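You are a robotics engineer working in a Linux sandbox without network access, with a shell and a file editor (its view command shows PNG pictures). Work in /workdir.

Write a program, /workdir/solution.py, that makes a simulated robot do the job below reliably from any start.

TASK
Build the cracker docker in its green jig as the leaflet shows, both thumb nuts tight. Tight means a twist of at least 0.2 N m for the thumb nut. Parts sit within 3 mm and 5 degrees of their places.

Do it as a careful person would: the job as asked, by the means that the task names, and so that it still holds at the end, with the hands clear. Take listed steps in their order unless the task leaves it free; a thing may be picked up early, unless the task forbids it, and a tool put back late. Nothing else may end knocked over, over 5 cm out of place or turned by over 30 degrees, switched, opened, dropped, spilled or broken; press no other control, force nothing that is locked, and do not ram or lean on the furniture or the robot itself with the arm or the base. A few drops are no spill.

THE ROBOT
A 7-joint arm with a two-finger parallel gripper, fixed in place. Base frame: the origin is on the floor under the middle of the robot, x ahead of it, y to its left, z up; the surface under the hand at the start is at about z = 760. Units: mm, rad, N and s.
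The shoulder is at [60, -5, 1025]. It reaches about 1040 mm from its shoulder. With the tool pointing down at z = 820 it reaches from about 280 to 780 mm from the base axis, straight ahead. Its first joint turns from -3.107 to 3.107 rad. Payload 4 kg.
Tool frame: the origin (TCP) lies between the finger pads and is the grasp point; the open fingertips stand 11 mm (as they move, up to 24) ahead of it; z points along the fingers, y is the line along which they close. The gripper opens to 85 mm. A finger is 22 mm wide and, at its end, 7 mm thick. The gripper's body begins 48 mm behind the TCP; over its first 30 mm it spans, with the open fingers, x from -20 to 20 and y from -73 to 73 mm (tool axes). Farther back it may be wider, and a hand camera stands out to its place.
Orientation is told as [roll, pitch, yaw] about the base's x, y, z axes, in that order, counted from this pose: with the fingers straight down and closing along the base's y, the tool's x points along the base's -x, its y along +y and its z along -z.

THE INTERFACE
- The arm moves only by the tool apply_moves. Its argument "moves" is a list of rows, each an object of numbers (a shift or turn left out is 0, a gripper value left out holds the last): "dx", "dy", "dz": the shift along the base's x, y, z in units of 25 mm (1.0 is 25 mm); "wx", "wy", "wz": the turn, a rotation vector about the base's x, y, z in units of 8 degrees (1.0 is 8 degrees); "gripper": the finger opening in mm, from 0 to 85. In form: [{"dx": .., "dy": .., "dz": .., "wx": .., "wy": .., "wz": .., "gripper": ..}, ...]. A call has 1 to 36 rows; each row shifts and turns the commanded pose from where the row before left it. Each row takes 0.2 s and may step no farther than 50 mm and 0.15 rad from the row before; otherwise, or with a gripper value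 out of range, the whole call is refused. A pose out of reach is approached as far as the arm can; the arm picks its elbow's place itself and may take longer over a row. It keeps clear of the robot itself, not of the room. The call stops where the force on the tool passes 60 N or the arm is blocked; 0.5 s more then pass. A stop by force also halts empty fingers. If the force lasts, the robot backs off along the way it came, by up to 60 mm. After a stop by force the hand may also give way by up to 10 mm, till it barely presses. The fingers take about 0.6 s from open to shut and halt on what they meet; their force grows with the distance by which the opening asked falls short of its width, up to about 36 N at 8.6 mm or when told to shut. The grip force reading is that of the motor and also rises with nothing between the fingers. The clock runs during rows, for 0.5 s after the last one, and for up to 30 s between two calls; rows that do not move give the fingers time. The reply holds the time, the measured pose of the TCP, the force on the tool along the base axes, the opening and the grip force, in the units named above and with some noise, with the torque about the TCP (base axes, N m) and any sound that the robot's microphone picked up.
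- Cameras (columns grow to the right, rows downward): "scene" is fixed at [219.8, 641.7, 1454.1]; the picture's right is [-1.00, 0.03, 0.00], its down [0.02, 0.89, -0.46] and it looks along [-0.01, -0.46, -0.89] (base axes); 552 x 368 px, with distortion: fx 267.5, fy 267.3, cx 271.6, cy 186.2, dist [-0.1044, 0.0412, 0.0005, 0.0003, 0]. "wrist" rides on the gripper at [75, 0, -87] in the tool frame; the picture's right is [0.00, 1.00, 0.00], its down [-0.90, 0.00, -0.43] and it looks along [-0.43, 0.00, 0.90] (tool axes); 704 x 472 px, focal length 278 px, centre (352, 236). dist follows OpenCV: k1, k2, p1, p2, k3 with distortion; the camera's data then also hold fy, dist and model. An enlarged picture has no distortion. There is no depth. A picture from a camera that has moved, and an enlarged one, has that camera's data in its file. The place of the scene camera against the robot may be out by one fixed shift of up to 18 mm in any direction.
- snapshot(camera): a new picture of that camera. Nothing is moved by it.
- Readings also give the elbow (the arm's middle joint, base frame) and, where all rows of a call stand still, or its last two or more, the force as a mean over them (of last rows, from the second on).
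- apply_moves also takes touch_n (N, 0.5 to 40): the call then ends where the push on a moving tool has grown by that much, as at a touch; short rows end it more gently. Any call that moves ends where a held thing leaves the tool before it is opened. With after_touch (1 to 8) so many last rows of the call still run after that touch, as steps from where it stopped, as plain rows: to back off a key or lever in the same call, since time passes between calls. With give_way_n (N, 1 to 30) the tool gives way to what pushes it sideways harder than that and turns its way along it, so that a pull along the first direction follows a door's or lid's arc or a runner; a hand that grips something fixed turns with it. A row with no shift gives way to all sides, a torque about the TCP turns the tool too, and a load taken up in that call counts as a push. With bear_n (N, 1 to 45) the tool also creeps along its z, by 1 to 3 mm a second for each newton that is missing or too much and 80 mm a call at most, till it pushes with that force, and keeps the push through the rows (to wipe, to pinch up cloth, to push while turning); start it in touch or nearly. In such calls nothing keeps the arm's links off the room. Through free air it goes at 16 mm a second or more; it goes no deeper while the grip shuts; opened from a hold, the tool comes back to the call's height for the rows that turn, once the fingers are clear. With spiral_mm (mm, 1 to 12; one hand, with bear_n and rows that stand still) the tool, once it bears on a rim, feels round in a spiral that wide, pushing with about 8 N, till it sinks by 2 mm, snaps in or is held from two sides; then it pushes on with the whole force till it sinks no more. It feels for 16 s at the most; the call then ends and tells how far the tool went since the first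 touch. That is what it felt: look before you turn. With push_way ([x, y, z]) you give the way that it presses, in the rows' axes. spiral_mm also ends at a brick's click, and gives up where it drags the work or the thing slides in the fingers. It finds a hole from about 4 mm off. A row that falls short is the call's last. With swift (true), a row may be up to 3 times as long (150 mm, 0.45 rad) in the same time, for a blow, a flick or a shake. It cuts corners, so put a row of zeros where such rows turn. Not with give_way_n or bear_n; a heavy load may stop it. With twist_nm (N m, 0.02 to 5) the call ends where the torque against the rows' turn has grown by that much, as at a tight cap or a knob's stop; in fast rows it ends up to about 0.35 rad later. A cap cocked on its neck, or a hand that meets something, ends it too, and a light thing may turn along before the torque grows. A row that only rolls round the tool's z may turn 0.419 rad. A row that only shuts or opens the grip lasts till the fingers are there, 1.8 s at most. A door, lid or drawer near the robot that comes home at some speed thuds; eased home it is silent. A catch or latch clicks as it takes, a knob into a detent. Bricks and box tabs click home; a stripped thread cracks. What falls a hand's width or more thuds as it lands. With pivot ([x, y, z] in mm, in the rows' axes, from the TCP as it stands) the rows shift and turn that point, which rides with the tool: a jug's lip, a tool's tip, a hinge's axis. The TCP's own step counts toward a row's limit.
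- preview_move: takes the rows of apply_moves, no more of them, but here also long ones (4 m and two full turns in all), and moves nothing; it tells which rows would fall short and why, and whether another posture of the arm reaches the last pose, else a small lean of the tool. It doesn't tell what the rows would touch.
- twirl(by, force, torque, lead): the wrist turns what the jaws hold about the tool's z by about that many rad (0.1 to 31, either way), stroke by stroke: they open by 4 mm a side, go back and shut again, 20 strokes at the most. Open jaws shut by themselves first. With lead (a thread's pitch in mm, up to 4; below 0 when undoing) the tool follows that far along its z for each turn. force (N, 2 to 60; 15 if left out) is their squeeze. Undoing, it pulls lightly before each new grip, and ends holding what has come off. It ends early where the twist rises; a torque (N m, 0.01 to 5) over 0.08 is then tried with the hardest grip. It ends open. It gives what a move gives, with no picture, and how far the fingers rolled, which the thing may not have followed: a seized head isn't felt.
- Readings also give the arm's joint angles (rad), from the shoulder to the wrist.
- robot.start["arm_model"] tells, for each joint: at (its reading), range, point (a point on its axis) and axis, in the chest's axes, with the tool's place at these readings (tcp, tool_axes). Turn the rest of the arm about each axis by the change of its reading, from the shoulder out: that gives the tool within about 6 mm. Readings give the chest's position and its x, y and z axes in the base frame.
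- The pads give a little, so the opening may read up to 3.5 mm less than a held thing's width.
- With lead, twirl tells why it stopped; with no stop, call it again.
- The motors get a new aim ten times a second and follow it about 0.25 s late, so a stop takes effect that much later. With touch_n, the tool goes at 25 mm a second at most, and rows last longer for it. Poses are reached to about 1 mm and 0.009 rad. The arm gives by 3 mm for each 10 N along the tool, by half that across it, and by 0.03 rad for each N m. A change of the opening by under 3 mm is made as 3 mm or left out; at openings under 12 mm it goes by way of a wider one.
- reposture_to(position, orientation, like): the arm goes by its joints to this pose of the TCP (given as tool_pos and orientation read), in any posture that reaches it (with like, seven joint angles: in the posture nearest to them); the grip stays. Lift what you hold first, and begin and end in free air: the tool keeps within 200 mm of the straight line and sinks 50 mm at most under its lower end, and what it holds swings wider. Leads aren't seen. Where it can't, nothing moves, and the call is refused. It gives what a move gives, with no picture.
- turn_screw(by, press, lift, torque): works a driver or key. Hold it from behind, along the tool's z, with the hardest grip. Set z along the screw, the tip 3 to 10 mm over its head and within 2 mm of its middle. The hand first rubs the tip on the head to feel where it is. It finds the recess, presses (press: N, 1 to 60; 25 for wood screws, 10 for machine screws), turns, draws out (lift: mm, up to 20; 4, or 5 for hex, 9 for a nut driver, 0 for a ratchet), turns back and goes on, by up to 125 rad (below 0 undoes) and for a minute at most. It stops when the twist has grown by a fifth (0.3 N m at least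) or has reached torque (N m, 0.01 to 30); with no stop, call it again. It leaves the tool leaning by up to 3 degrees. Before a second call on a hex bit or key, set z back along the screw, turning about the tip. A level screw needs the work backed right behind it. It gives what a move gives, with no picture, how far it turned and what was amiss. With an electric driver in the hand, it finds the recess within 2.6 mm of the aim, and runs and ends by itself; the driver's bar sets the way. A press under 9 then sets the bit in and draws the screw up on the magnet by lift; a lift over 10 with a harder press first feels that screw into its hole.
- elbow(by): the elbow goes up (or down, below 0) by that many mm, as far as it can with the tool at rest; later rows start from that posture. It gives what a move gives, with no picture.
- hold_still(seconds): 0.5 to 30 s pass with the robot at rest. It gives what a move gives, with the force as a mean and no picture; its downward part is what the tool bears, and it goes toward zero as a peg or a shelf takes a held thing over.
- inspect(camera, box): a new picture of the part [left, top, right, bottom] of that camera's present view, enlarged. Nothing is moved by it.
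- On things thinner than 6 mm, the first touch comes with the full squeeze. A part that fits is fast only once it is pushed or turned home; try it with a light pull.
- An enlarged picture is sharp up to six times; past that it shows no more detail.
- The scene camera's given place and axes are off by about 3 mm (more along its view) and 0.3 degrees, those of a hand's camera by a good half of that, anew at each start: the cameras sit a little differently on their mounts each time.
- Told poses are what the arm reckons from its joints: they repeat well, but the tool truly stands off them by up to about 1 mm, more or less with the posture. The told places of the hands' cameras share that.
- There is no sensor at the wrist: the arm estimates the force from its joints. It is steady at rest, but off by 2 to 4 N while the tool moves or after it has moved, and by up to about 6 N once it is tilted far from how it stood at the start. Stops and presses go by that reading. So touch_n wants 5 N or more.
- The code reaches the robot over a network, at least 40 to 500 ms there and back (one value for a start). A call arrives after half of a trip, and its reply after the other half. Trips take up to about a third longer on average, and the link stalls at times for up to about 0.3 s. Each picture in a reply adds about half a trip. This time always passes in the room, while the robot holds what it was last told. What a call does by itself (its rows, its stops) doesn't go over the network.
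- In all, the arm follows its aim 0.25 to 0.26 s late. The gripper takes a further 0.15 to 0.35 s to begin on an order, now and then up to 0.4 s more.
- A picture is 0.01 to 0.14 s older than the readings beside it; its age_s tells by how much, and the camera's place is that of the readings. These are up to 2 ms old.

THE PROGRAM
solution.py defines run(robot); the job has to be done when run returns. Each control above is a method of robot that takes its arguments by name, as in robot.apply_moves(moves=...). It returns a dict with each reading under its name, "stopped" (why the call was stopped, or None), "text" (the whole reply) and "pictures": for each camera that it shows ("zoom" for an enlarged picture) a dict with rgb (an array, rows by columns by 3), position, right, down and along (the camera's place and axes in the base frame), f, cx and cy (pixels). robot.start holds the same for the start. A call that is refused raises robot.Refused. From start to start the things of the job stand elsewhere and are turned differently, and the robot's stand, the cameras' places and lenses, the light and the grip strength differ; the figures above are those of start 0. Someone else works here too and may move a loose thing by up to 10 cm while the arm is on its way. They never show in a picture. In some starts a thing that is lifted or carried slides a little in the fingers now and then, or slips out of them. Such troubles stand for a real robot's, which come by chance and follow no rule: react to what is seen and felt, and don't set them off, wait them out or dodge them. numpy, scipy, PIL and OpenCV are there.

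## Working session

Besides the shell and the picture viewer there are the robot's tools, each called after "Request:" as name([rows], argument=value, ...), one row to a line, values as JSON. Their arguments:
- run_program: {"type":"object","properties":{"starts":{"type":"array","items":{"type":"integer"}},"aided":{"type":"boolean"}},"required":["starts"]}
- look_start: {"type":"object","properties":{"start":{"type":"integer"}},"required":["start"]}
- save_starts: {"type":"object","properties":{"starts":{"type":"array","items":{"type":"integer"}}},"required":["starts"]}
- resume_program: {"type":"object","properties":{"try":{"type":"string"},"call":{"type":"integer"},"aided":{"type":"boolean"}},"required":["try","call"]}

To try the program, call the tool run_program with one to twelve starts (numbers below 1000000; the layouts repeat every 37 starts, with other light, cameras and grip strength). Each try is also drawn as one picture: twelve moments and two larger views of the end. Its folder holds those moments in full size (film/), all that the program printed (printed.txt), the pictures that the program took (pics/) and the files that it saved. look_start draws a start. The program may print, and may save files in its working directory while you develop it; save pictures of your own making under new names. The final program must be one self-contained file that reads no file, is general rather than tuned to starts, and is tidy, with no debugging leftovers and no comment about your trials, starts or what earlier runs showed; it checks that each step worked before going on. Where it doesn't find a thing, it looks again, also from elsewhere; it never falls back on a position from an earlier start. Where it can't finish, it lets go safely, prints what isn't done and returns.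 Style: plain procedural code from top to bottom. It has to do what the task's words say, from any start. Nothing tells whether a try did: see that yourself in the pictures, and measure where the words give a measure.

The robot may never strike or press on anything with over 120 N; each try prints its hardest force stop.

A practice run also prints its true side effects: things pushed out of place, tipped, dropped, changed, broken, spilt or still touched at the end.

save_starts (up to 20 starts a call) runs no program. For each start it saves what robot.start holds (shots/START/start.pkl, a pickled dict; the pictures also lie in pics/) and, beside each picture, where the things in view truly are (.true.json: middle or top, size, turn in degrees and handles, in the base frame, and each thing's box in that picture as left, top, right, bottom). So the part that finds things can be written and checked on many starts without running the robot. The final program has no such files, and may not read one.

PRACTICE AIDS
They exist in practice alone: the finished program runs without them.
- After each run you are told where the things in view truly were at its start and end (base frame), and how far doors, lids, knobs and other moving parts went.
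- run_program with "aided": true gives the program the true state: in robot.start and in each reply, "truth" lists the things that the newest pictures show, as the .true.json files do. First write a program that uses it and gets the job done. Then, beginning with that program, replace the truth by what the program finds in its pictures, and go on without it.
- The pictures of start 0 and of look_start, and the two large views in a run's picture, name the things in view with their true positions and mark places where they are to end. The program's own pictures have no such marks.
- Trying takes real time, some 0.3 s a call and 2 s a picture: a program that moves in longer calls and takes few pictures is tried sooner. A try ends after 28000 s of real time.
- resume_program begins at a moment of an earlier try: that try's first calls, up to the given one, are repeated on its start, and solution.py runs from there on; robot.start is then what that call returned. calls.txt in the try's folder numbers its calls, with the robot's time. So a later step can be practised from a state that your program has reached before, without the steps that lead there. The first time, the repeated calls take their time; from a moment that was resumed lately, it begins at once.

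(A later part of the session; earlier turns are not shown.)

View /tmp/a.png

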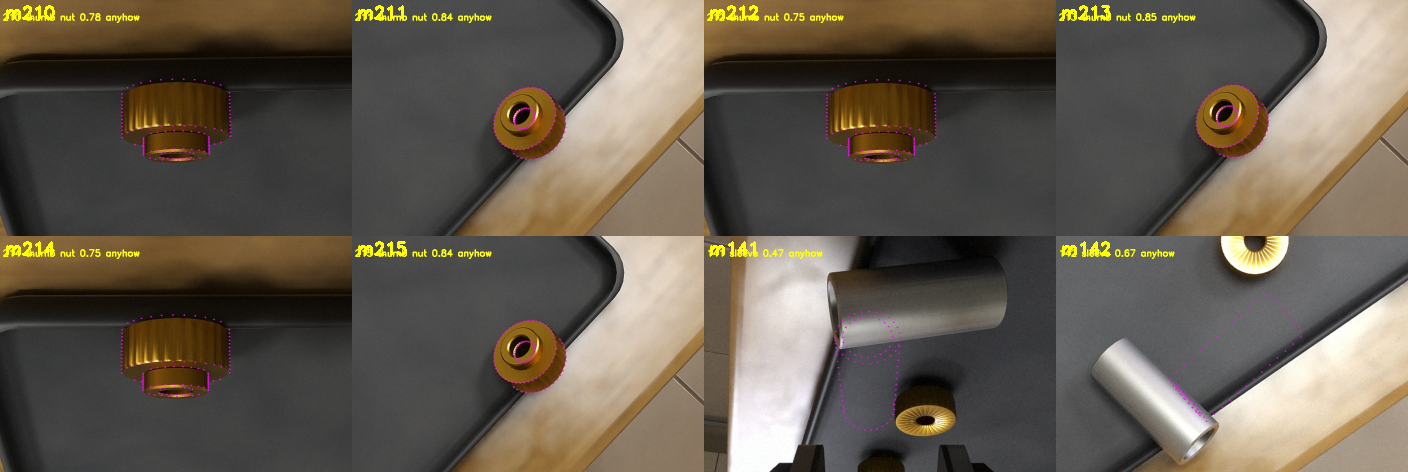

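```bash
cd /workdir && ls && cat build.sh && cat src/1_vision.py src/2_arm.py
```

```text
build.sh
lg.sh
pics
runs
shots
solution.py
src
src_v1
start0
tools
view
#!/bin/sh
cd /workdir
if [ "$1" = final ]; then cat src/[1-4]_*.py > solution.py; else cat src/[1-4]_*.py src/9_debug.py > solution.py; fi
if [ "$1" = skip ]; then sed -i 's/^SKIP = False/SKIP = True/' solution.py; fi
python -c "import ast;ast.parse(open('solution.py').read())" && wc -l solution.py
"""Builds the cracker docker in its jig, guided by the wrist camera. Units: mm, rad, N."""
import cv2
import numpy as np
from scipy.spatial.transform import Rotation

UP = np.array([0.0, 0.0, 1.0])
TABLE = 760.0
TOPPLED = 0.6  # a part tilted by more has to be stood up before it is used


# ---------------------------------------------------------------- geometry

def level(angle):
    return np.array([np.cos(angle), np.sin(angle), 0.0])


def spin(angle):
    return Rotation.from_rotvec(angle * UP).as_matrix()


def yaw_of(axes):
    return np.arctan2(axes[1, 0], axes[0, 0])


def tilt_of(axes):
    return round(float(np.arccos(np.clip(axes[2, 2], -1, 1))), 3)


def wrap(angle):
    return (angle + np.pi) % (2 * np.pi) - np.pi


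def apart(a, b):
    return np.hypot(a[0] - b[0], a[1] - b[1])


def placed(points, position, axes):
    return position + np.asarray(points, float)[..., :3] @ axes.T


# ---------------------------------------------------------------- edge models
# A model is a table of edge points: x, y, z and the edge's direction, in the part's own axes.
# Its origin is the middle of the top face, or of the hole that takes the rod.

def ring(radius, z=0.0, x=0.0, count=None):
    a = np.linspace(0, 2 * np.pi, count or int(max(24, 2.5 * radius)), endpoint=False)
    return np.c_[x + radius * np.cos(a), radius * np.sin(a), z + 0 * a, -np.sin(a), np.cos(a), 0 * a]


def line(a, b, gap=2.5, trim=0.0):
    a, b = np.array(a, float), np.array(b, float)
    length = np.linalg.norm(b - a)
    way = (b - a) / length
    steps = np.linspace(trim, length - trim, max(3, int((length - 2 * trim) / gap) + 1))
    return np.c_[a + steps[:, None] * way, np.tile(way, (len(steps), 1))]


def trapezium(half_length, half_back, half_front, z=0.0, x=0.0, gap=2.5, trim=1.0):
    corners = [(x - half_length, -half_back, z), (x + half_length, -half_front, z),
               (x + half_length, half_front, z), (x - half_length, half_back, z)]
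    return np.vstack([line(corners[i], corners[(i + 1) % 4], gap, trim) for i in range(4)])


def mirrored(a, b, gap=2.5):
    flip = np.array([1, -1, 1])
    return np.vstack([line(a, b, gap), line(a * flip, b * flip, gap)])


def wall(radius, top, bottom, eye, x=0.0, rim=True):
    """What shows of an upright cylinder from eye: its two sides and the near part of its lower rim."""
    middle, far = np.array([x, 0.0, 0.0]), apart(eye, (x, 0))
    if far < radius + 0.08 * abs(eye[2]):
        return np.zeros((0, 6))
    toward, spread = np.arctan2(eye[1], eye[0] - x), np.arccos(radius / far)
    feet = [middle + radius * level(toward + way * spread) for way in (1, -1)]
    arc = ring(radius, bottom, x, 40)
    arc = arc[rim & ((arc[:, :3] - middle) @ level(toward) > radius ** 2 / far)]
    return np.vstack([line(foot + top * UP, foot + bottom * UP, (top - bottom) / 12) for foot in feet] + [arc])


AXLE, POST, STUD_TOP, STUD_LENGTH = -30.0, 30.0, 145.0, 15.0
CHEEK = trapezium(50, 23, 13.7, -0.4, -3, trim=4)
HUB = np.vstack([ring(13, -0.8), ring(12.05), ring(7.05), ring(6.4, -0.7)])
EDGES = {
    "jig": np.vstack([trapezium(85, 50, 50, -0.8, gap=4, trim=8), trapezium(52.55, 25.1, 16.4, 0, -3, 4, 2)]),
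    "frame": CHEEK,
    "guide wheel": np.vstack([ring(28.25, -3.3), ring(27.25, -2.5, count=36), HUB]),
    "fluted wheel": np.vstack([ring(26.6, -3.3), HUB]),
    "pin drum": np.vstack([ring(21.5, -0.5), ring(21, count=36), ring(6.95), ring(6.4, -0.6)]),
    "sleeve": np.vstack([ring(10.8, -0.2, count=40), ring(8.45, -0.2, count=40)]),
    "handle": np.vstack([trapezium(14.85, 14.85, 14.85, -0.3, 1, gap=2), trapezium(6.2, 6.2, 6.2, -0.3, gap=1.2),
                         mirrored((22, 9.6, -15), (86, 14.7, -15), 4), mirrored((92, 14.9, -15), (107, 14.9, -15), 4)]),
    "cheek plate": np.vstack([CHEEK, ring(4.7, -0.3, AXLE), ring(4.7, -0.3, POST)]),
    "thumb nut": np.vstack([ring(13.1, count=48), ring(4.3, -0.4, count=32)]),
    "stud": ring(3.0, count=32),
    "studs": np.vstack([ring(3.0, x=AXLE, count=32), ring(3.0, x=POST, count=32)]),
}
ROUND = ("guide wheel", "fluted wheel", "pin drum", "sleeve", "thumb nut", "stud")
# Parts that may lie on their side: the radius, top and bottom of each barrel, and the bore's rims.
BARRELS = {"sleeve": ([(11, -0.2, -49.8)], [ring(8.45, -0.2), ring(8.45, -49.8)]),
           "thumb nut": ([(13.1, 0, -10.7), (7.9, -10.7, -14.9)], [ring(4.3, -0.4), ring(4.8, -15)])}


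def from_any_side(kind, eye):
    barrels, bores = BARRELS[kind]
    edges = np.vstack(bores + [ring(radius, z) for radius, *ends in barrels for z in ends]
                      + [wall(*barrel, eye, rim=False) for barrel in barrels])
    sight = edges[:, None, :3] + (eye - edges[:, None, :3]) / np.linalg.norm(eye) * np.arange(1, 40)[:, None]
    out, z = np.hypot(sight[..., 0], sight[..., 1]), sight[..., 2]
    hidden = [(out < radius - 0.3) & (z < top) & (z > bottom) for radius, top, bottom in barrels]
    end_on = np.abs(edges[:, 3:] @ eye) > 0.85 * np.linalg.norm(eye)
    return edges[~np.any(hidden, axis=(0, 2)) & ~end_on]


def outline(kind, camera, position, axes):
    """A model with the edges added that depend on where it is seen from."""
    eye = (camera["position"] - position) @ axes
    more = []
    if kind in BARRELS and tilt_of(axes) > TOPPLED:
        return from_any_side(kind, eye)
    if kind == "frame":
        more = [wall(6, 125, 10, eye, AXLE, False), wall(6.6, 125, 10, eye, POST, False),
                EDGES["studs"] + [0, 0, STUD_TOP, 0, 0, 0]]
    elif kind == "sleeve":
        more = [wall(11, -2, -49.7, eye)]
    elif kind == "thumb nut":
        more = [wall(13.1, -2, -10.4, eye)[26:]]
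    elif kind in ("stud", "studs"):
        more = [wall(3.95, -2, -7, eye, x, False)[::2] for x in ((0.0,) if kind == "stud" else (AXLE, POST))]
    return np.vstack([EDGES[kind]] + more)


# ---------------------------------------------------------------- pictures

def project(pic, points):
    rays = np.asarray(points, float) - pic["position"]
    depth = np.maximum(rays @ pic["along"], 1.0)
    return np.stack([pic["cx"] + pic["f"] * (rays @ pic["right"]) / depth,
                     pic["cy"] + pic["f"] * (rays @ pic["down"]) / depth], -1)


def pixel_size(pic, point):
    return max(1.0, (point - pic["position"]) @ pic["along"]) / pic["f"]


def sample(image, pixels):
    pixels = np.float32(pixels) - 0.5
    return cv2.remap(image, pixels[..., 0], pixels[..., 1], cv2.INTER_LINEAR, borderMode=cv2.BORDER_REPLICATE)


def in_view(pic, pixels, margin=2):
    rows, columns = pic["rgb"].shape[:2]
    return (pixels > margin).all(-1) & (pixels < (columns - margin, rows - margin)).all(-1)


def blurred(pic, sigma):
    return cv2.GaussianBlur(np.float32(pic["rgb"]), (0, 0), sigma)


def edge_ways(pic, middle, half, cell):
    """Lays the picture on the level plane through middle; gives each cell's edge direction, doubled."""
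    steps = np.arange(-half, half + 1) * cell
    grid = middle + np.stack([*np.meshgrid(steps, steps), np.zeros((len(steps),) * 2)], -1)
    pixels = project(pic, grid)
    flat = sample(blurred(pic, max(0.5, 0.6 * cell / pixel_size(pic, middle))), pixels)
    gx, gy = (cv2.Sobel(flat, cv2.CV_32F, *way, scale=0.125) for way in ((1, 0), (0, 1)))
    xx, yy, xy = (gx * gx).mean(2), (gy * gy).mean(2), (gx * gy).mean(2)
    weight = np.float32(in_view(pic, pixels)) / (xx + yy + (1.5 + 0.02 * flat.mean(2)) ** 2)
    return cv2.merge([(xx - yy) * weight, 2 * xy * weight])


def search(pic, edges, middle, radius, cell, turns, count=1):
    """Best matches of a model at middle's height, turned in one of these ways: a list of (score, position, axes)."""
    eye = pic["position"] - middle
    outer = int(np.linalg.norm(edges[:, :3], axis=1).max() * 1.15 / cell) + 3
    inner = int(radius / cell) + 1
    ways = edge_ways(pic, middle, inner + outer, cell)
    scores = []
    for axes in turns:
        points = np.stack([edges[:, :3], edges[:, :3] + 0.1 * edges[:, 3:]]) @ axes.T
        points, ahead = eye + (points - eye) * (eye[2] / (eye[2] - points[..., 2:]))
        cells = np.clip(np.rint(points[:, :2] / cell).astype(int) + outer, 0, 2 * outer)
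        doubled = 2 * np.arctan2(ahead[:, 1] - points[:, 1], ahead[:, 0] - points[:, 0])
        stencil = np.zeros((2 * outer + 1, 2 * outer + 1, 2), np.float32)
        np.add.at(stencil, (cells[:, 1], cells[:, 0]), -np.c_[np.cos(doubled), np.sin(doubled)] / len(edges))
        scores.append(cv2.matchTemplate(ways, cv2.GaussianBlur(stencil, (0, 0), 0.6), cv2.TM_CCORR))
    best, best_turn = np.max(scores, 0), np.argmax(scores, 0)
    found = []
    for _ in range(count):
        row, column = np.unravel_index(best.argmax(), best.shape)
        found.append((float(best[row, column]), middle + cell * np.array([column - inner, row - inner, 0]),
                      turns[best_turn[row, column]]))
        cv2.circle(best, (int(column), int(row)), int(10 / cell), -1, -1)
    return found


def fit(pic, edges, position, axes, slack):
    """Pulls a model onto the picture's edges. slack: how far it may be expected to lie from position and axes,
    along and about those axes. Gives the share of the edges that were met, the position and the axes."""
    size = pixel_size(pic, position)
    image = blurred(pic, max(0.7, 0.1 / size))
    change = np.zeros(6)
    stiffness = (4 * max(0.15 / size, 0.4) / np.asarray(slack, float)) ** 2
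    narrow = max(0.45 / size, 1.6)
    for width in np.geomspace(max(1.2 / size, 3), narrow * 1.3, 6):
        turned = Rotation.from_rotvec(change[3:]).as_matrix()
        arms = edges[:, :3] @ turned.T
        points = position + (change[:3] + arms) @ axes.T
        pixels = project(pic, points)
        along = project(pic, points + 0.1 * edges[:, 3:] @ (axes @ turned).T) - pixels
        along /= np.linalg.norm(along, axis=1, keepdims=True) + 1e-9
        normals = along[:, ::-1] * (1, -1)
        steps = np.linspace(-1.2 * width, 1.2 * width, 41)
        before, profiles, after = (sample(image, (pixels + way * along)[:, None] + steps[:, None] * normals[:, None])
                                   for way in (-0.5, 0, 0.5))
        slopes = (np.gradient(profiles, steps, axis=1) ** 2).mean(2)
        peaks = np.zeros_like(slopes)
        peaks[:, 1:-1] = slopes[:, 1:-1] * (slopes[:, 1:-1] >= np.maximum(slopes[:, :-2], slopes[:, 2:]))
        askew, grain = ((after - before) ** 2).mean(2), (0.8 + 0.008 * profiles.mean(2)) ** 2
        clarity = peaks / (peaks + 6 * askew + grain)
        best = (clarity * peaks ** 0.2 * np.exp(-0.5 * (steps / width) ** 2)).argmax(1)
        sure = clarity[np.arange(len(best)), best] * in_view(pic, pixels)
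        shifts = np.stack([((project(pic, points + 0.1 * way) - pixels) * normals).sum(1) * 10 for way in axes.T], 1)
        jacobian = np.c_[shifts, np.cross(arms, shifts)]
        step = np.zeros(6)
        for _ in range(4):
            misses = steps[best] - jacobian @ step
            weights = sure / (1 + (misses / (0.4 * width)) ** 2) ** 2
            step = np.linalg.solve(jacobian.T @ (jacobian * weights[:, None]) + np.diag(stiffness),
                                   jacobian.T @ (weights * steps[best]) - stiffness * change)
        change += step
    share = float((sure * (np.abs(misses) < narrow)).mean())
    return share, position + axes @ change[:3], axes @ Rotation.from_rotvec(change[3:]).as_matrix()


def best_fit(pic, kind, found, count, slack):
    """Fits a part's outline to the best count of these matches, and gives the best fit."""
    fits = [fit(pic, outline(kind, pic, position, axes), position, axes, slack)
            for _, position, axes in sorted(found, key=lambda item: -item[0])[:count]]
    return max(fits, key=lambda item: item[0])


def match(pic, kind, guesses, doubt, turns, slack):
    """Finds a part within doubt mm of one of the guessed positions. Gives what fit gives."""
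    found = []
    for guess in guesses:
        edges = EDGES[kind] if kind == "frame" else outline(kind, pic, guess, turns[0])
        cell = max(0.25, 1.2 * pixel_size(pic, guess), np.abs(edges[:, :2]).max() / 120)
        found += search(pic, edges, guess, doubt, cell, turns)
    return best_fit(pic, kind, found, 2, slack)


def colour_fits(pic, kind, position, axes):
    spots = {"jig": trapezium(68, 38, 38), "guide wheel": ring(20, -2.5), "fluted wheel": ring(20, -2.5),
             "pin drum": ring(16), "handle": line((30, 0, -4), (100, 0, 0)), "thumb nut": ring(9.3, -2),
             "sleeve": line((0, 0, -5), (0, 0, -45))}.get(kind)
    if spots is None:
        return True
    red, green, blue = np.median(sample(pic["rgb"], project(pic, placed(spots, position, axes))[None])[0], 0) + 1.0
    grey = max(red, green, blue) < 1.5 * min(red, green, blue) and green < 1.12 * red
    return bool({"jig": green > 1.03 * red and green > blue,
                 "guide wheel": red > 1.2 * green and red > 1.5 * blue,
                 "fluted wheel": grey,
                 "pin drum": green > 1.12 * red and green > blue,
                 "handle": red > 1.1 * blue,
                 "sleeve": grey or tilt_of(axes) < TOPPLED,
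                 "thumb nut": red > 1.2 * blue and green > 1.1 * blue}[kind])


# ---------------------------------------------------------------- the arm
# work is a dict that holds the robot, its last readings and all that is known of the table.

SHOULDER = np.array([60.0, 0.0, 1025.0])
UPPER_ARM, FOREARM, WRIST = 421.0, 314.0, 309.5
FINGERS_DOWN = np.diag([-1.0, 1.0, -1.0])


def hand(heading, lean=0.0):
    """Tool axes with the camera's side toward heading and the fingertips leaning that way."""
    return Rotation.from_euler("ZY", [heading, -lean]).as_matrix() @ np.diag([1.0, -1.0, -1.0])


def heading_of(axes):
    return np.arctan2(axes[0, 1], -axes[1, 1])


def bearing(point):
    return np.arctan2(point[1] - SHOULDER[1], point[0] - SHOULDER[0])


def wrist_of(position, axes):
    return position - WRIST * axes[:, 2]


def wrist_roll(position, axes):
    return wrap(heading_of(axes) - bearing(wrist_of(position, axes)))


def strain(position, axes):
    """How near a pose comes to the arm's limits: 0 is easy, from 1 on it is hardly reached."""
    wrist = wrist_of(position, axes)
    reach = np.linalg.norm(wrist - SHOULDER)
    dip = np.arcsin((wrist[2] - SHOULDER[2]) / reach) - np.arccos(
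        np.clip((FOREARM ** 2 + reach ** 2 - UPPER_ARM ** 2) / (2 * FOREARM * reach), -1, 1))
    bend = np.arccos((np.cos(dip) * level(bearing(wrist)) + np.sin(dip) * UP) @ axes[:, 2])
    excess = [(reach - 690) / 38, (320 - reach) / 55, (bend - 1.8) / 0.25, (0.4 - bend) / 1.2,
              (abs(wrist_roll(position, axes)) - 2.6) / 0.8]
    return float(np.sum(np.maximum(excess, 0) ** 2))


def within_reach(position, axes):
    """The position, drawn toward the robot as far as the arm needs."""
    wrist = wrist_of(position, axes)
    room = np.sqrt(715.0 ** 2 - (wrist[2] - SHOULDER[2]) ** 2)
    return position - max(0.0, apart(wrist, SHOULDER) - room) * level(bearing(wrist))


def note(work, reply):
    work["reply"] = reply
    work["position"] = np.array(reply["tool_pos"], float)
    work["axes"] = Rotation.from_euler("xyz", reply["orientation"]).as_matrix() @ FINGERS_DOWN
    return reply


def rows_to(work, position, axes, turn, pace, eased):
    """Rows along a straight line to a pose, with the heading changing by turn."""
    shift = position - work["position"]
    tilt = Rotation.from_matrix(work["axes"].T @ spin(-turn) @ axes).as_rotvec()
    length = max(np.linalg.norm(shift) / pace, (abs(turn) + np.linalg.norm(tilt)) / 0.14)
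    speeds = np.ones(int(length) + 1)
    if eased:
        speeds = np.r_[0.3, 0.7, speeds[1:], 0.6, 0.3, 0.1]
    rows, before = [], work["axes"]
    for share, done in zip(speeds / speeds.sum(), np.cumsum(speeds) / speeds.sum()):
        after = spin(done * turn) @ work["axes"] @ Rotation.from_rotvec(done * tilt).as_matrix()
        step = np.r_[share * shift / 25, Rotation.from_matrix(after @ before.T).as_rotvec(degrees=True) / 8]
        rows.append(dict(zip(("dx", "dy", "dz", "wx", "wy", "wz"), map(float, step))))
        before = after
    return rows


def move(work, position, axes=None, turn=None, pace=40.0, **options):
    """Goes straight to a pose. Tells whether it got there."""
    axes = work["axes"] if axes is None else axes
    turn = wrap(heading_of(axes) - heading_of(work["axes"])) if turn is None else turn
    rows = rows_to(work, position, axes, turn, pace, "touch_n" not in options) + [{"dz": 0.0}]
    for first in range(0, len(rows), 36):
        if note(work, work["robot"].apply_moves(moves=rows[first:first + 36], **options))["stopped"]:
            return False
    return bool(np.linalg.norm(work["position"] - position) < 5
                and Rotation.from_matrix(work["axes"].T @ axes).magnitude() < 0.05)


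def feel(work, position, axes=None):
    """Goes slowly to a pose and stops at a touch. Tells whether it got there."""
    return move(work, position, axes, pace=5.0, touch_n=8)


def set_fingers(work, opening):
    return note(work, work["robot"].apply_moves(moves=[{"gripper": float(opening)}, {"dz": 0.0}, {"dz": 0.0}]))


def turn_toward(work, position, axes):
    """The change of heading that leads to a pose and keeps the last joint inside its range."""
    joint = work["reply"]["joint angles"][6]
    roll = joint + wrap(wrist_roll(work["position"], work["axes"]) - joint)
    swing = wrap(bearing(wrist_of(position, axes)) - bearing(wrist_of(work["position"], work["axes"])))
    return wrist_roll(position, axes) - roll + swing


def travel(work, position, axes, height):
    """Rises to height, crosses over and comes down to a pose. Tells whether it got there."""
    gates = [within_reach(np.r_[point[:2], max(point[2], height)], pose)
             for point, pose in ((work["position"], work["axes"]), (position, axes))]
    if np.linalg.norm(gates[0] - work["position"]) > 5 and not move(work, gates[0]):
        return False
    swing = wrap(bearing(gates[1]) - bearing(gates[0]))
    if abs(swing) > 1.0:
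        middle = bearing(gates[0]) + swing / 2
        halfway = np.r_[(SHOULDER + 500 * level(middle))[:2], max(gates[0][2], gates[1][2])]
        if not move(work, halfway, hand(middle), turn_toward(work, halfway, hand(middle))):
            return False
    if not move(work, gates[1], axes, turn_toward(work, gates[1], axes)):
        return False
    return np.linalg.norm(position - gates[1]) < 1 or move(work, position, axes, pace=30.0)


def camera_now(work):
    right, down, along = (work["axes"] @ work["lens axes"]).T
    return dict(work["robot"].start["pictures"]["wrist"], right=right, down=down, along=along,
                position=work["position"] + work["axes"] @ (work["lens"] + work["lens error"]))


def photo(work, points=None, margin=0.0):
    """A wrist picture; with points, an enlarged one that shows them and margin mm around them."""
    if points is None:
        pic = work["robot"].snapshot(camera="wrist")["pictures"]["wrist"]
    else:
        camera = camera_now(work)
        size = np.array(camera["rgb"].shape[1::-1], float)
        pixels = project(camera, points)
        half = np.ptp(pixels, axis=0) / 2 + margin / pixel_size(camera, points.mean(0))
        half = size * np.clip((half / size).max(), 1 / 12, 0.5)
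        middle = np.clip((pixels.min(0) + pixels.max(0)) / 2, half, size - half)
        reply = work["robot"].inspect(camera="wrist", box=[float(v) for v in np.r_[middle - half, middle + half]])
        pic = reply["pictures"]["zoom"]
    pic = dict(pic, **{key: np.array(pic[key], float) for key in ("position", "right", "down", "along")})
    work["axes"] = Rotation.from_matrix(lens_axes(pic) @ work["lens axes"].T).as_matrix()
    work["position"] = pic["position"] - work["axes"] @ work["lens"]
    return dict(pic, position=pic["position"] + work["axes"] @ work["lens error"])


def lens_axes(pic):
    return np.array([pic["right"], pic["down"], pic["along"]], float).T


def begin(robot):
    work = {"robot": robot, "things": [], "fallen": set(), "spots": [], "snags": [], "site": None, "held": None,
            "done": 0, "lens error": np.zeros(3)}
    note(work, robot.start)
    pic = robot.start["pictures"]["wrist"]
    work["lens"] = work["axes"].T @ (pic["position"] - work["position"])
    work["lens axes"] = work["axes"].T @ lens_axes(pic)
    return work
```

```bash
cd /workdir && cat src/3_find.py
```

```text
# ---------------------------------------------------------------- the parts
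# rest: the origin's height over the table in the tray. thick: from the origin down to the underside.
# width: between the pads. pads, tips: how far under the origin the pads bear and the fingertips reach.
# leans, turns: the ways to hold it, best first; a turn is the hand's heading against the docker's, in degrees.
# bulk: the radius and the places along x of upright cylinders that cover it.
# falls: the tilts at which it may come to rest after a fall, each with the step for its direction, in degrees.

WHEEL = dict(rest=23, thick=10, pads=5, tips=17, leans=(30, 26, 36, 18, 8), turns=(0, 20, -20, 40, -40, 60, -60),
             bulk=(28, [0]), falls=((14, 60), (27, 40)))
PARTS = {
    "jig": dict(rest=20, thick=20, bulk=(58, [-42, 0, 42])),
    "frame": dict(rest=10, thick=6, width=71.6, pads=-115, tips=-100, leans=(12, 18, 6, 0, -8, -14), turns=(90, -90),
                  bulk=(24, [-30, 0, 30])),
    "guide wheel": dict(WHEEL, width=56.1),
    "fluted wheel": dict(WHEEL, width=54.0),
    "pin drum": dict(WHEEL, rest=24, thick=20, width=48.7, pads=9, tips=18, bulk=(25, [0])),
    "cheek plate": dict(rest=19, thick=6, width=38.4, pads=3, tips=10, leans=(20, 25, 30, 35, 12, 4, -10, -20),
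                        turns=(0, 180), bulk=(24, [-30, 0, 30])),
    "handle": dict(rest=34, thick=30, width=30.0, pads=8, tips=16, leans=(0, 8, 14), turns=(0,),
                   bulk=(17, [0, 25, 50, 75, 100])),
    "thumb nut": dict(rest=19, thick=15, width=25.6, pads=5, tips=11, leans=(0,), turns=None, bulk=(13, [0]),
                      falls=((44, 30), (90, 15), (180, 360))),
    "sleeve": dict(rest=54, thick=50, width=20.8, pads=10, tips=20, leans=(0, 10), turns=(0, 180, 25, -25, 155, -155),
                   bulk=(11, [0]), falls=((85, 7),)),
}
# The leaflet's order: the part, its rod, and the height of its top over the frame's foot plate.
STEPS = [("frame", 0.0, 0),
         ("guide wheel", AXLE, 10), ("pin drum", AXLE, 30), ("fluted wheel", AXLE, 40), ("pin drum", AXLE, 60),
         ("fluted wheel", AXLE, 70), ("pin drum", AXLE, 90), ("fluted wheel", AXLE, 100), ("pin drum", AXLE, 120),
         ("guide wheel", AXLE, 130),
         ("sleeve", POST, 50), ("handle", POST, 80), ("sleeve", POST, 130),
         ("cheek plate", 0.0, 136.5), ("thumb nut", AXLE, 151.5), ("thumb nut", POST, 151.5)]
TRAY_FLOOR, CLEAR, LOOKOUT = 4.0, TABLE + 190, TABLE + 290
# Slack for fit, by how much is known of a thing's pose.
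ON_ITS_LEVEL = (3, 3, 0.3, 0.001, 0.001, 0.001)
LYING_FLAT = (3, 3, 6, 0.002, 0.002, 0.05)
LYING_ANYHOW = (4, 4, 8, 0.25, 0.25, 0.05)


# ---------------------------------------------------------------- finding things
# A thing is a dict with its kind, position and axes. work["site"] is the thing that the docker is built on:
# the jig at first, then the frame in it. work["fallen"] holds the kinds that may no longer lie flat.

def photo_of(work, kind, position, axes, margin):
    return photo(work, placed(outline(kind, camera_now(work), position, axes), position, axes), margin)


def yaws_about(kind, axes, degrees, gap=1.5):
    if kind in ROUND:
        return [axes]
    return [spin(np.radians(angle)) @ axes for angle in sorted(np.arange(-degrees, degrees + 0.1, gap), key=abs)]


def centre_of(kind, position, axes):
    return position - PARTS[kind]["thick"] / 2 * axes[:, 2]


def cylinders(work, but=None):
    """Upright cylinders (x, y, top, radius) that cover the known things and the docker."""
    found = []
    for thing in work["things"]:
        if thing is not but:
            kind, position, axes = thing["kind"], thing["position"], thing["axes"]
            radius, places = PARTS[kind]["bulk"]
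            top = position[2] + STUD_TOP * (kind == "frame") + radius * min(tilt_of(axes), 1)
            found += [np.r_[placed((x, 0, 0), centre_of(kind, position, axes), axes)[:2], top, radius] for x in places]
    if work["done"]:
        docker = [(AXLE, STUD_TOP, 28), (POST, STUD_TOP, 16)] + [(POST + x, 80, 16) for x in range(25, 125, 25)]
        found += [np.r_[placed((x, 0, top), work["site"]["position"], work["site"]["axes"]), radius]
                  for x, top, radius in docker]
    return np.array(found).reshape(-1, 4)


def fallen_poses(kind, spot):
    """The positions and axes in which a round part may lie on a tray with its middle over spot."""
    part, poses = PARTS[kind], []
    for tilt, gap in np.radians(((0, 360),) + part["falls"]):
        height = TABLE + TRAY_FLOOR + (part["thick"] * abs(np.cos(tilt)) + part["width"] * np.sin(tilt)) / 2
        for way in np.arange(0, 6.28, gap):
            axes = Rotation.from_rotvec(tilt * level(way)).as_matrix()
            poses.append((np.r_[spot[:2], height] + part["thick"] / 2 * axes[:, 2], axes))
    return poses


def is_credible(pic, kind, share, position, axes):
    return (share > {"cheek plate": 0.75, "frame": 0.64}.get(kind, 0.6) and colour_fits(pic, kind, position, axes)
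            and TABLE - 3 < centre_of(kind, position, axes)[2] < TABLE + 55)


def seen_flat(pic, kind, position, axes, doubt):
    """The thing that lies flat within doubt mm of position, on its rest, a tray, the table or the jig; or None."""
    share, position, axes = match(pic, kind, [position], doubt, yaws_about(kind, axes, 6), LYING_FLAT)
    part = PARTS[kind]
    heights = TABLE + np.array([part["rest"]] + [part["thick"] + floor for floor in (0, TRAY_FLOOR, 20)])
    height = heights[np.argmin(np.abs(heights - position[2]) - [1.5, 0, 0, 0])]
    ray = position - pic["position"]
    if abs(height - position[2]) > 0.03 * abs(ray[2]) or not is_credible(pic, kind, share, position, axes):
        return None
    return dict(kind=kind, position=position + ray * (height - position[2]) / ray[2], axes=spin(yaw_of(axes)))


def seen_anyhow(pic, kind, poses, doubt):
    """The thing that lies within doubt mm of one of these poses, at whatever tilt; or None."""
    found = [match(pic, kind, [position], doubt, yaws_about(kind, axes, 6), LYING_ANYHOW) for position, axes in poses]
    share, position, axes = best_fit(pic, kind, found, 6, LYING_ANYHOW)
    thing = dict(kind=kind, position=position, axes=axes) if is_credible(pic, kind, share, position, axes) else None
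    return (tilt_of(axes) < 0.09 and seen_flat(pic, kind, position, spin(yaw_of(axes)), 3)) or thing


def examine(work, kind, poses, doubt):
    """Takes a close look at a thing that is expected in one of these poses. Gives the thing, or None."""
    pic = photo_of(work, kind, *poses[0], doubt + 4)
    thing = seen_anyhow(pic, kind, poses, doubt) if kind in work["fallen"] else seen_flat(pic, kind, *poses[0], doubt)
    if thing and kind == "thumb nut" and tilt_of(thing["axes"]) < TOPPLED:
        upside_down = (0, placed((0, 0, -10.7), thing["position"], thing["axes"]), thing["axes"] * (1, -1, -1))
        share, position, axes = best_fit(pic, kind, [upside_down], 1, LYING_FLAT)
        if share > 0.68:
            work["fallen"].add(kind)
            thing.update(position=position, axes=axes)
    return thing


def lacking(work, kind):
    wanted = 1 if kind == "jig" else sum(step[0] == kind for step in STEPS[work["done"]:])
    return wanted - sum(thing["kind"] == kind for thing in work["things"])


def sightings(wide, kind, anyhow):
    """Where a wide picture may show a thing, best first: a list of (score, position, axes)."""
    height = TABLE + PARTS[kind]["rest"]
    middle = wide["position"] + wide["along"] * (height - wide["position"][2]) / wide["along"][2]
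    size = pixel_size(wide, middle)
    if not anyhow:
        return search(wide, EDGES[kind], middle, 290 * size, size * (0.9 if kind in ROUND else 1.5),
                      yaws_about(kind, np.eye(3), 177.5, 5), 16)
    tiles = [middle + (x, y, 0) for x in range(-220, 221, 110) for y in range(-220, 221, 110)]
    found = [sighting for tile in tiles if in_view(wide, project(wide, tile), -30)
             for position, axes in fallen_poses(kind, tile)
             for sighting in search(wide, outline(kind, wide, position, axes), position, 55, size, [axes], 2)]
    return sorted(found, key=lambda item: -item[0])


def scan(work, kinds):
    """Adds the things of these kinds that the camera now sees, as far as they are lacking."""
    wide = photo(work)
    for kind in [kind for kind in kinds if lacking(work, kind) > 0]:
        anyhow, tried = kind in work["fallen"] and kind in ROUND, []
        for score, position, axes in sightings(wide, kind, anyhow):
            if score < 0.45 or lacking(work, kind) <= 0 or len(tried) >= 16:
                break
            centre = centre_of(kind, position, axes)
            free = all(apart(centre, other) > other[3] + 5 for other in [*cylinders(work), *tried] if other[3] < 50)
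            if free and 250 < apart(centre, SHOULDER) < 900 and colour_fits(wide, kind, position, axes):
                tried.append(np.r_[centre, 4])
                thing = examine(work, kind, [(position, axes)] + (fallen_poses(kind, centre) if anyhow else []), 8)
                work["things"] += [thing] if thing else []


def survey(work, kinds):
    """Looks over the table from one place after another till no thing of these kinds is lacking."""
    set_fingers(work, 85)
    views = [(75, 500), (40, 500), (5, 500), (-25, 450), (15, 380), (50, 380), (100, 450), (70, 600), (40, 590)]
    for degrees, distance in views:
        if all(lacking(work, kind) <= 0 for kind in kinds):
            return
        way = np.radians(degrees)
        travel(work, np.r_[(SHOULDER + distance * level(way))[:2], LOOKOUT], hand(way, 0.44), LOOKOUT - 40)
        scan(work, kinds)


def look_around(work, kind):
    """Rises and looks for a part near where the hand is; one that has left the fingers may lie anyhow."""
    if work["held"]:
        work["fallen"].add(kind)
        work["held"] = None
    way = bearing(work["position"])
    position, axes = np.r_[(work["position"] - 30 * level(way))[:2], LOOKOUT - 60], hand(way, 0.44)
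    travel(work, within_reach(position, axes), axes, CLEAR + 20)
    set_fingers(work, 85)
    scan(work, [kind])


def find(work, kind):
    """The known things of a kind; it looks for them where none is known."""
    for surveys in range(3):
        things = [thing for thing in work["things"] if thing["kind"] == kind]
        if things:
            return things
        if surveys == 1 and kind != "jig":
            work["fallen"].add(kind)
        if surveys < 2:
            survey(work, [kind])
    raise RuntimeError(f"no {kind} is to be seen")


def forget(work, thing):
    work["things"] = [other for other in work["things"] if other is not thing]


def calibrate(work):
    """Finds how far the camera sits from its told place: the jig seems to shift as the hand turns over it."""
    for _ in range(3):
        jig = find(work, "jig")[0]
        rows, seen = [], []
        for roll in (-1.6, 0.0, 1.6):
            axes = hand(bearing(jig["position"]) + roll)
            if rows:
                move(work, jig["position"] + 110 * UP, axes)
            else:
                travel(work, jig["position"] + 110 * UP, axes, CLEAR + 30)
            pic = photo_of(work, "jig", jig["position"], jig["axes"], 14)
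            guesses = [jig["position"] + rise * UP for rise in range(-8, 9, 2)]
            share, position, axes = match(pic, "jig", guesses, 10, yaws_about("jig", jig["axes"], 6), LYING_FLAT)
            if share < 0.65:
                break
            rows.append(np.c_[np.eye(3)[:, :2], -work["axes"]])
            seen.append(position - jig["position"][2] * UP)
        else:
            answer = np.linalg.lstsq(np.vstack(rows), np.concatenate(seen), rcond=None)[0]
            if np.abs(np.vstack(rows) @ answer - np.concatenate(seen)).max() < 1.5:
                jig["position"][:2], jig["axes"], work["lens error"] = answer[:2], spin(yaw_of(axes)), answer[2:]
                return
        forget(work, jig)
    raise RuntimeError("the jig can't be measured")
```

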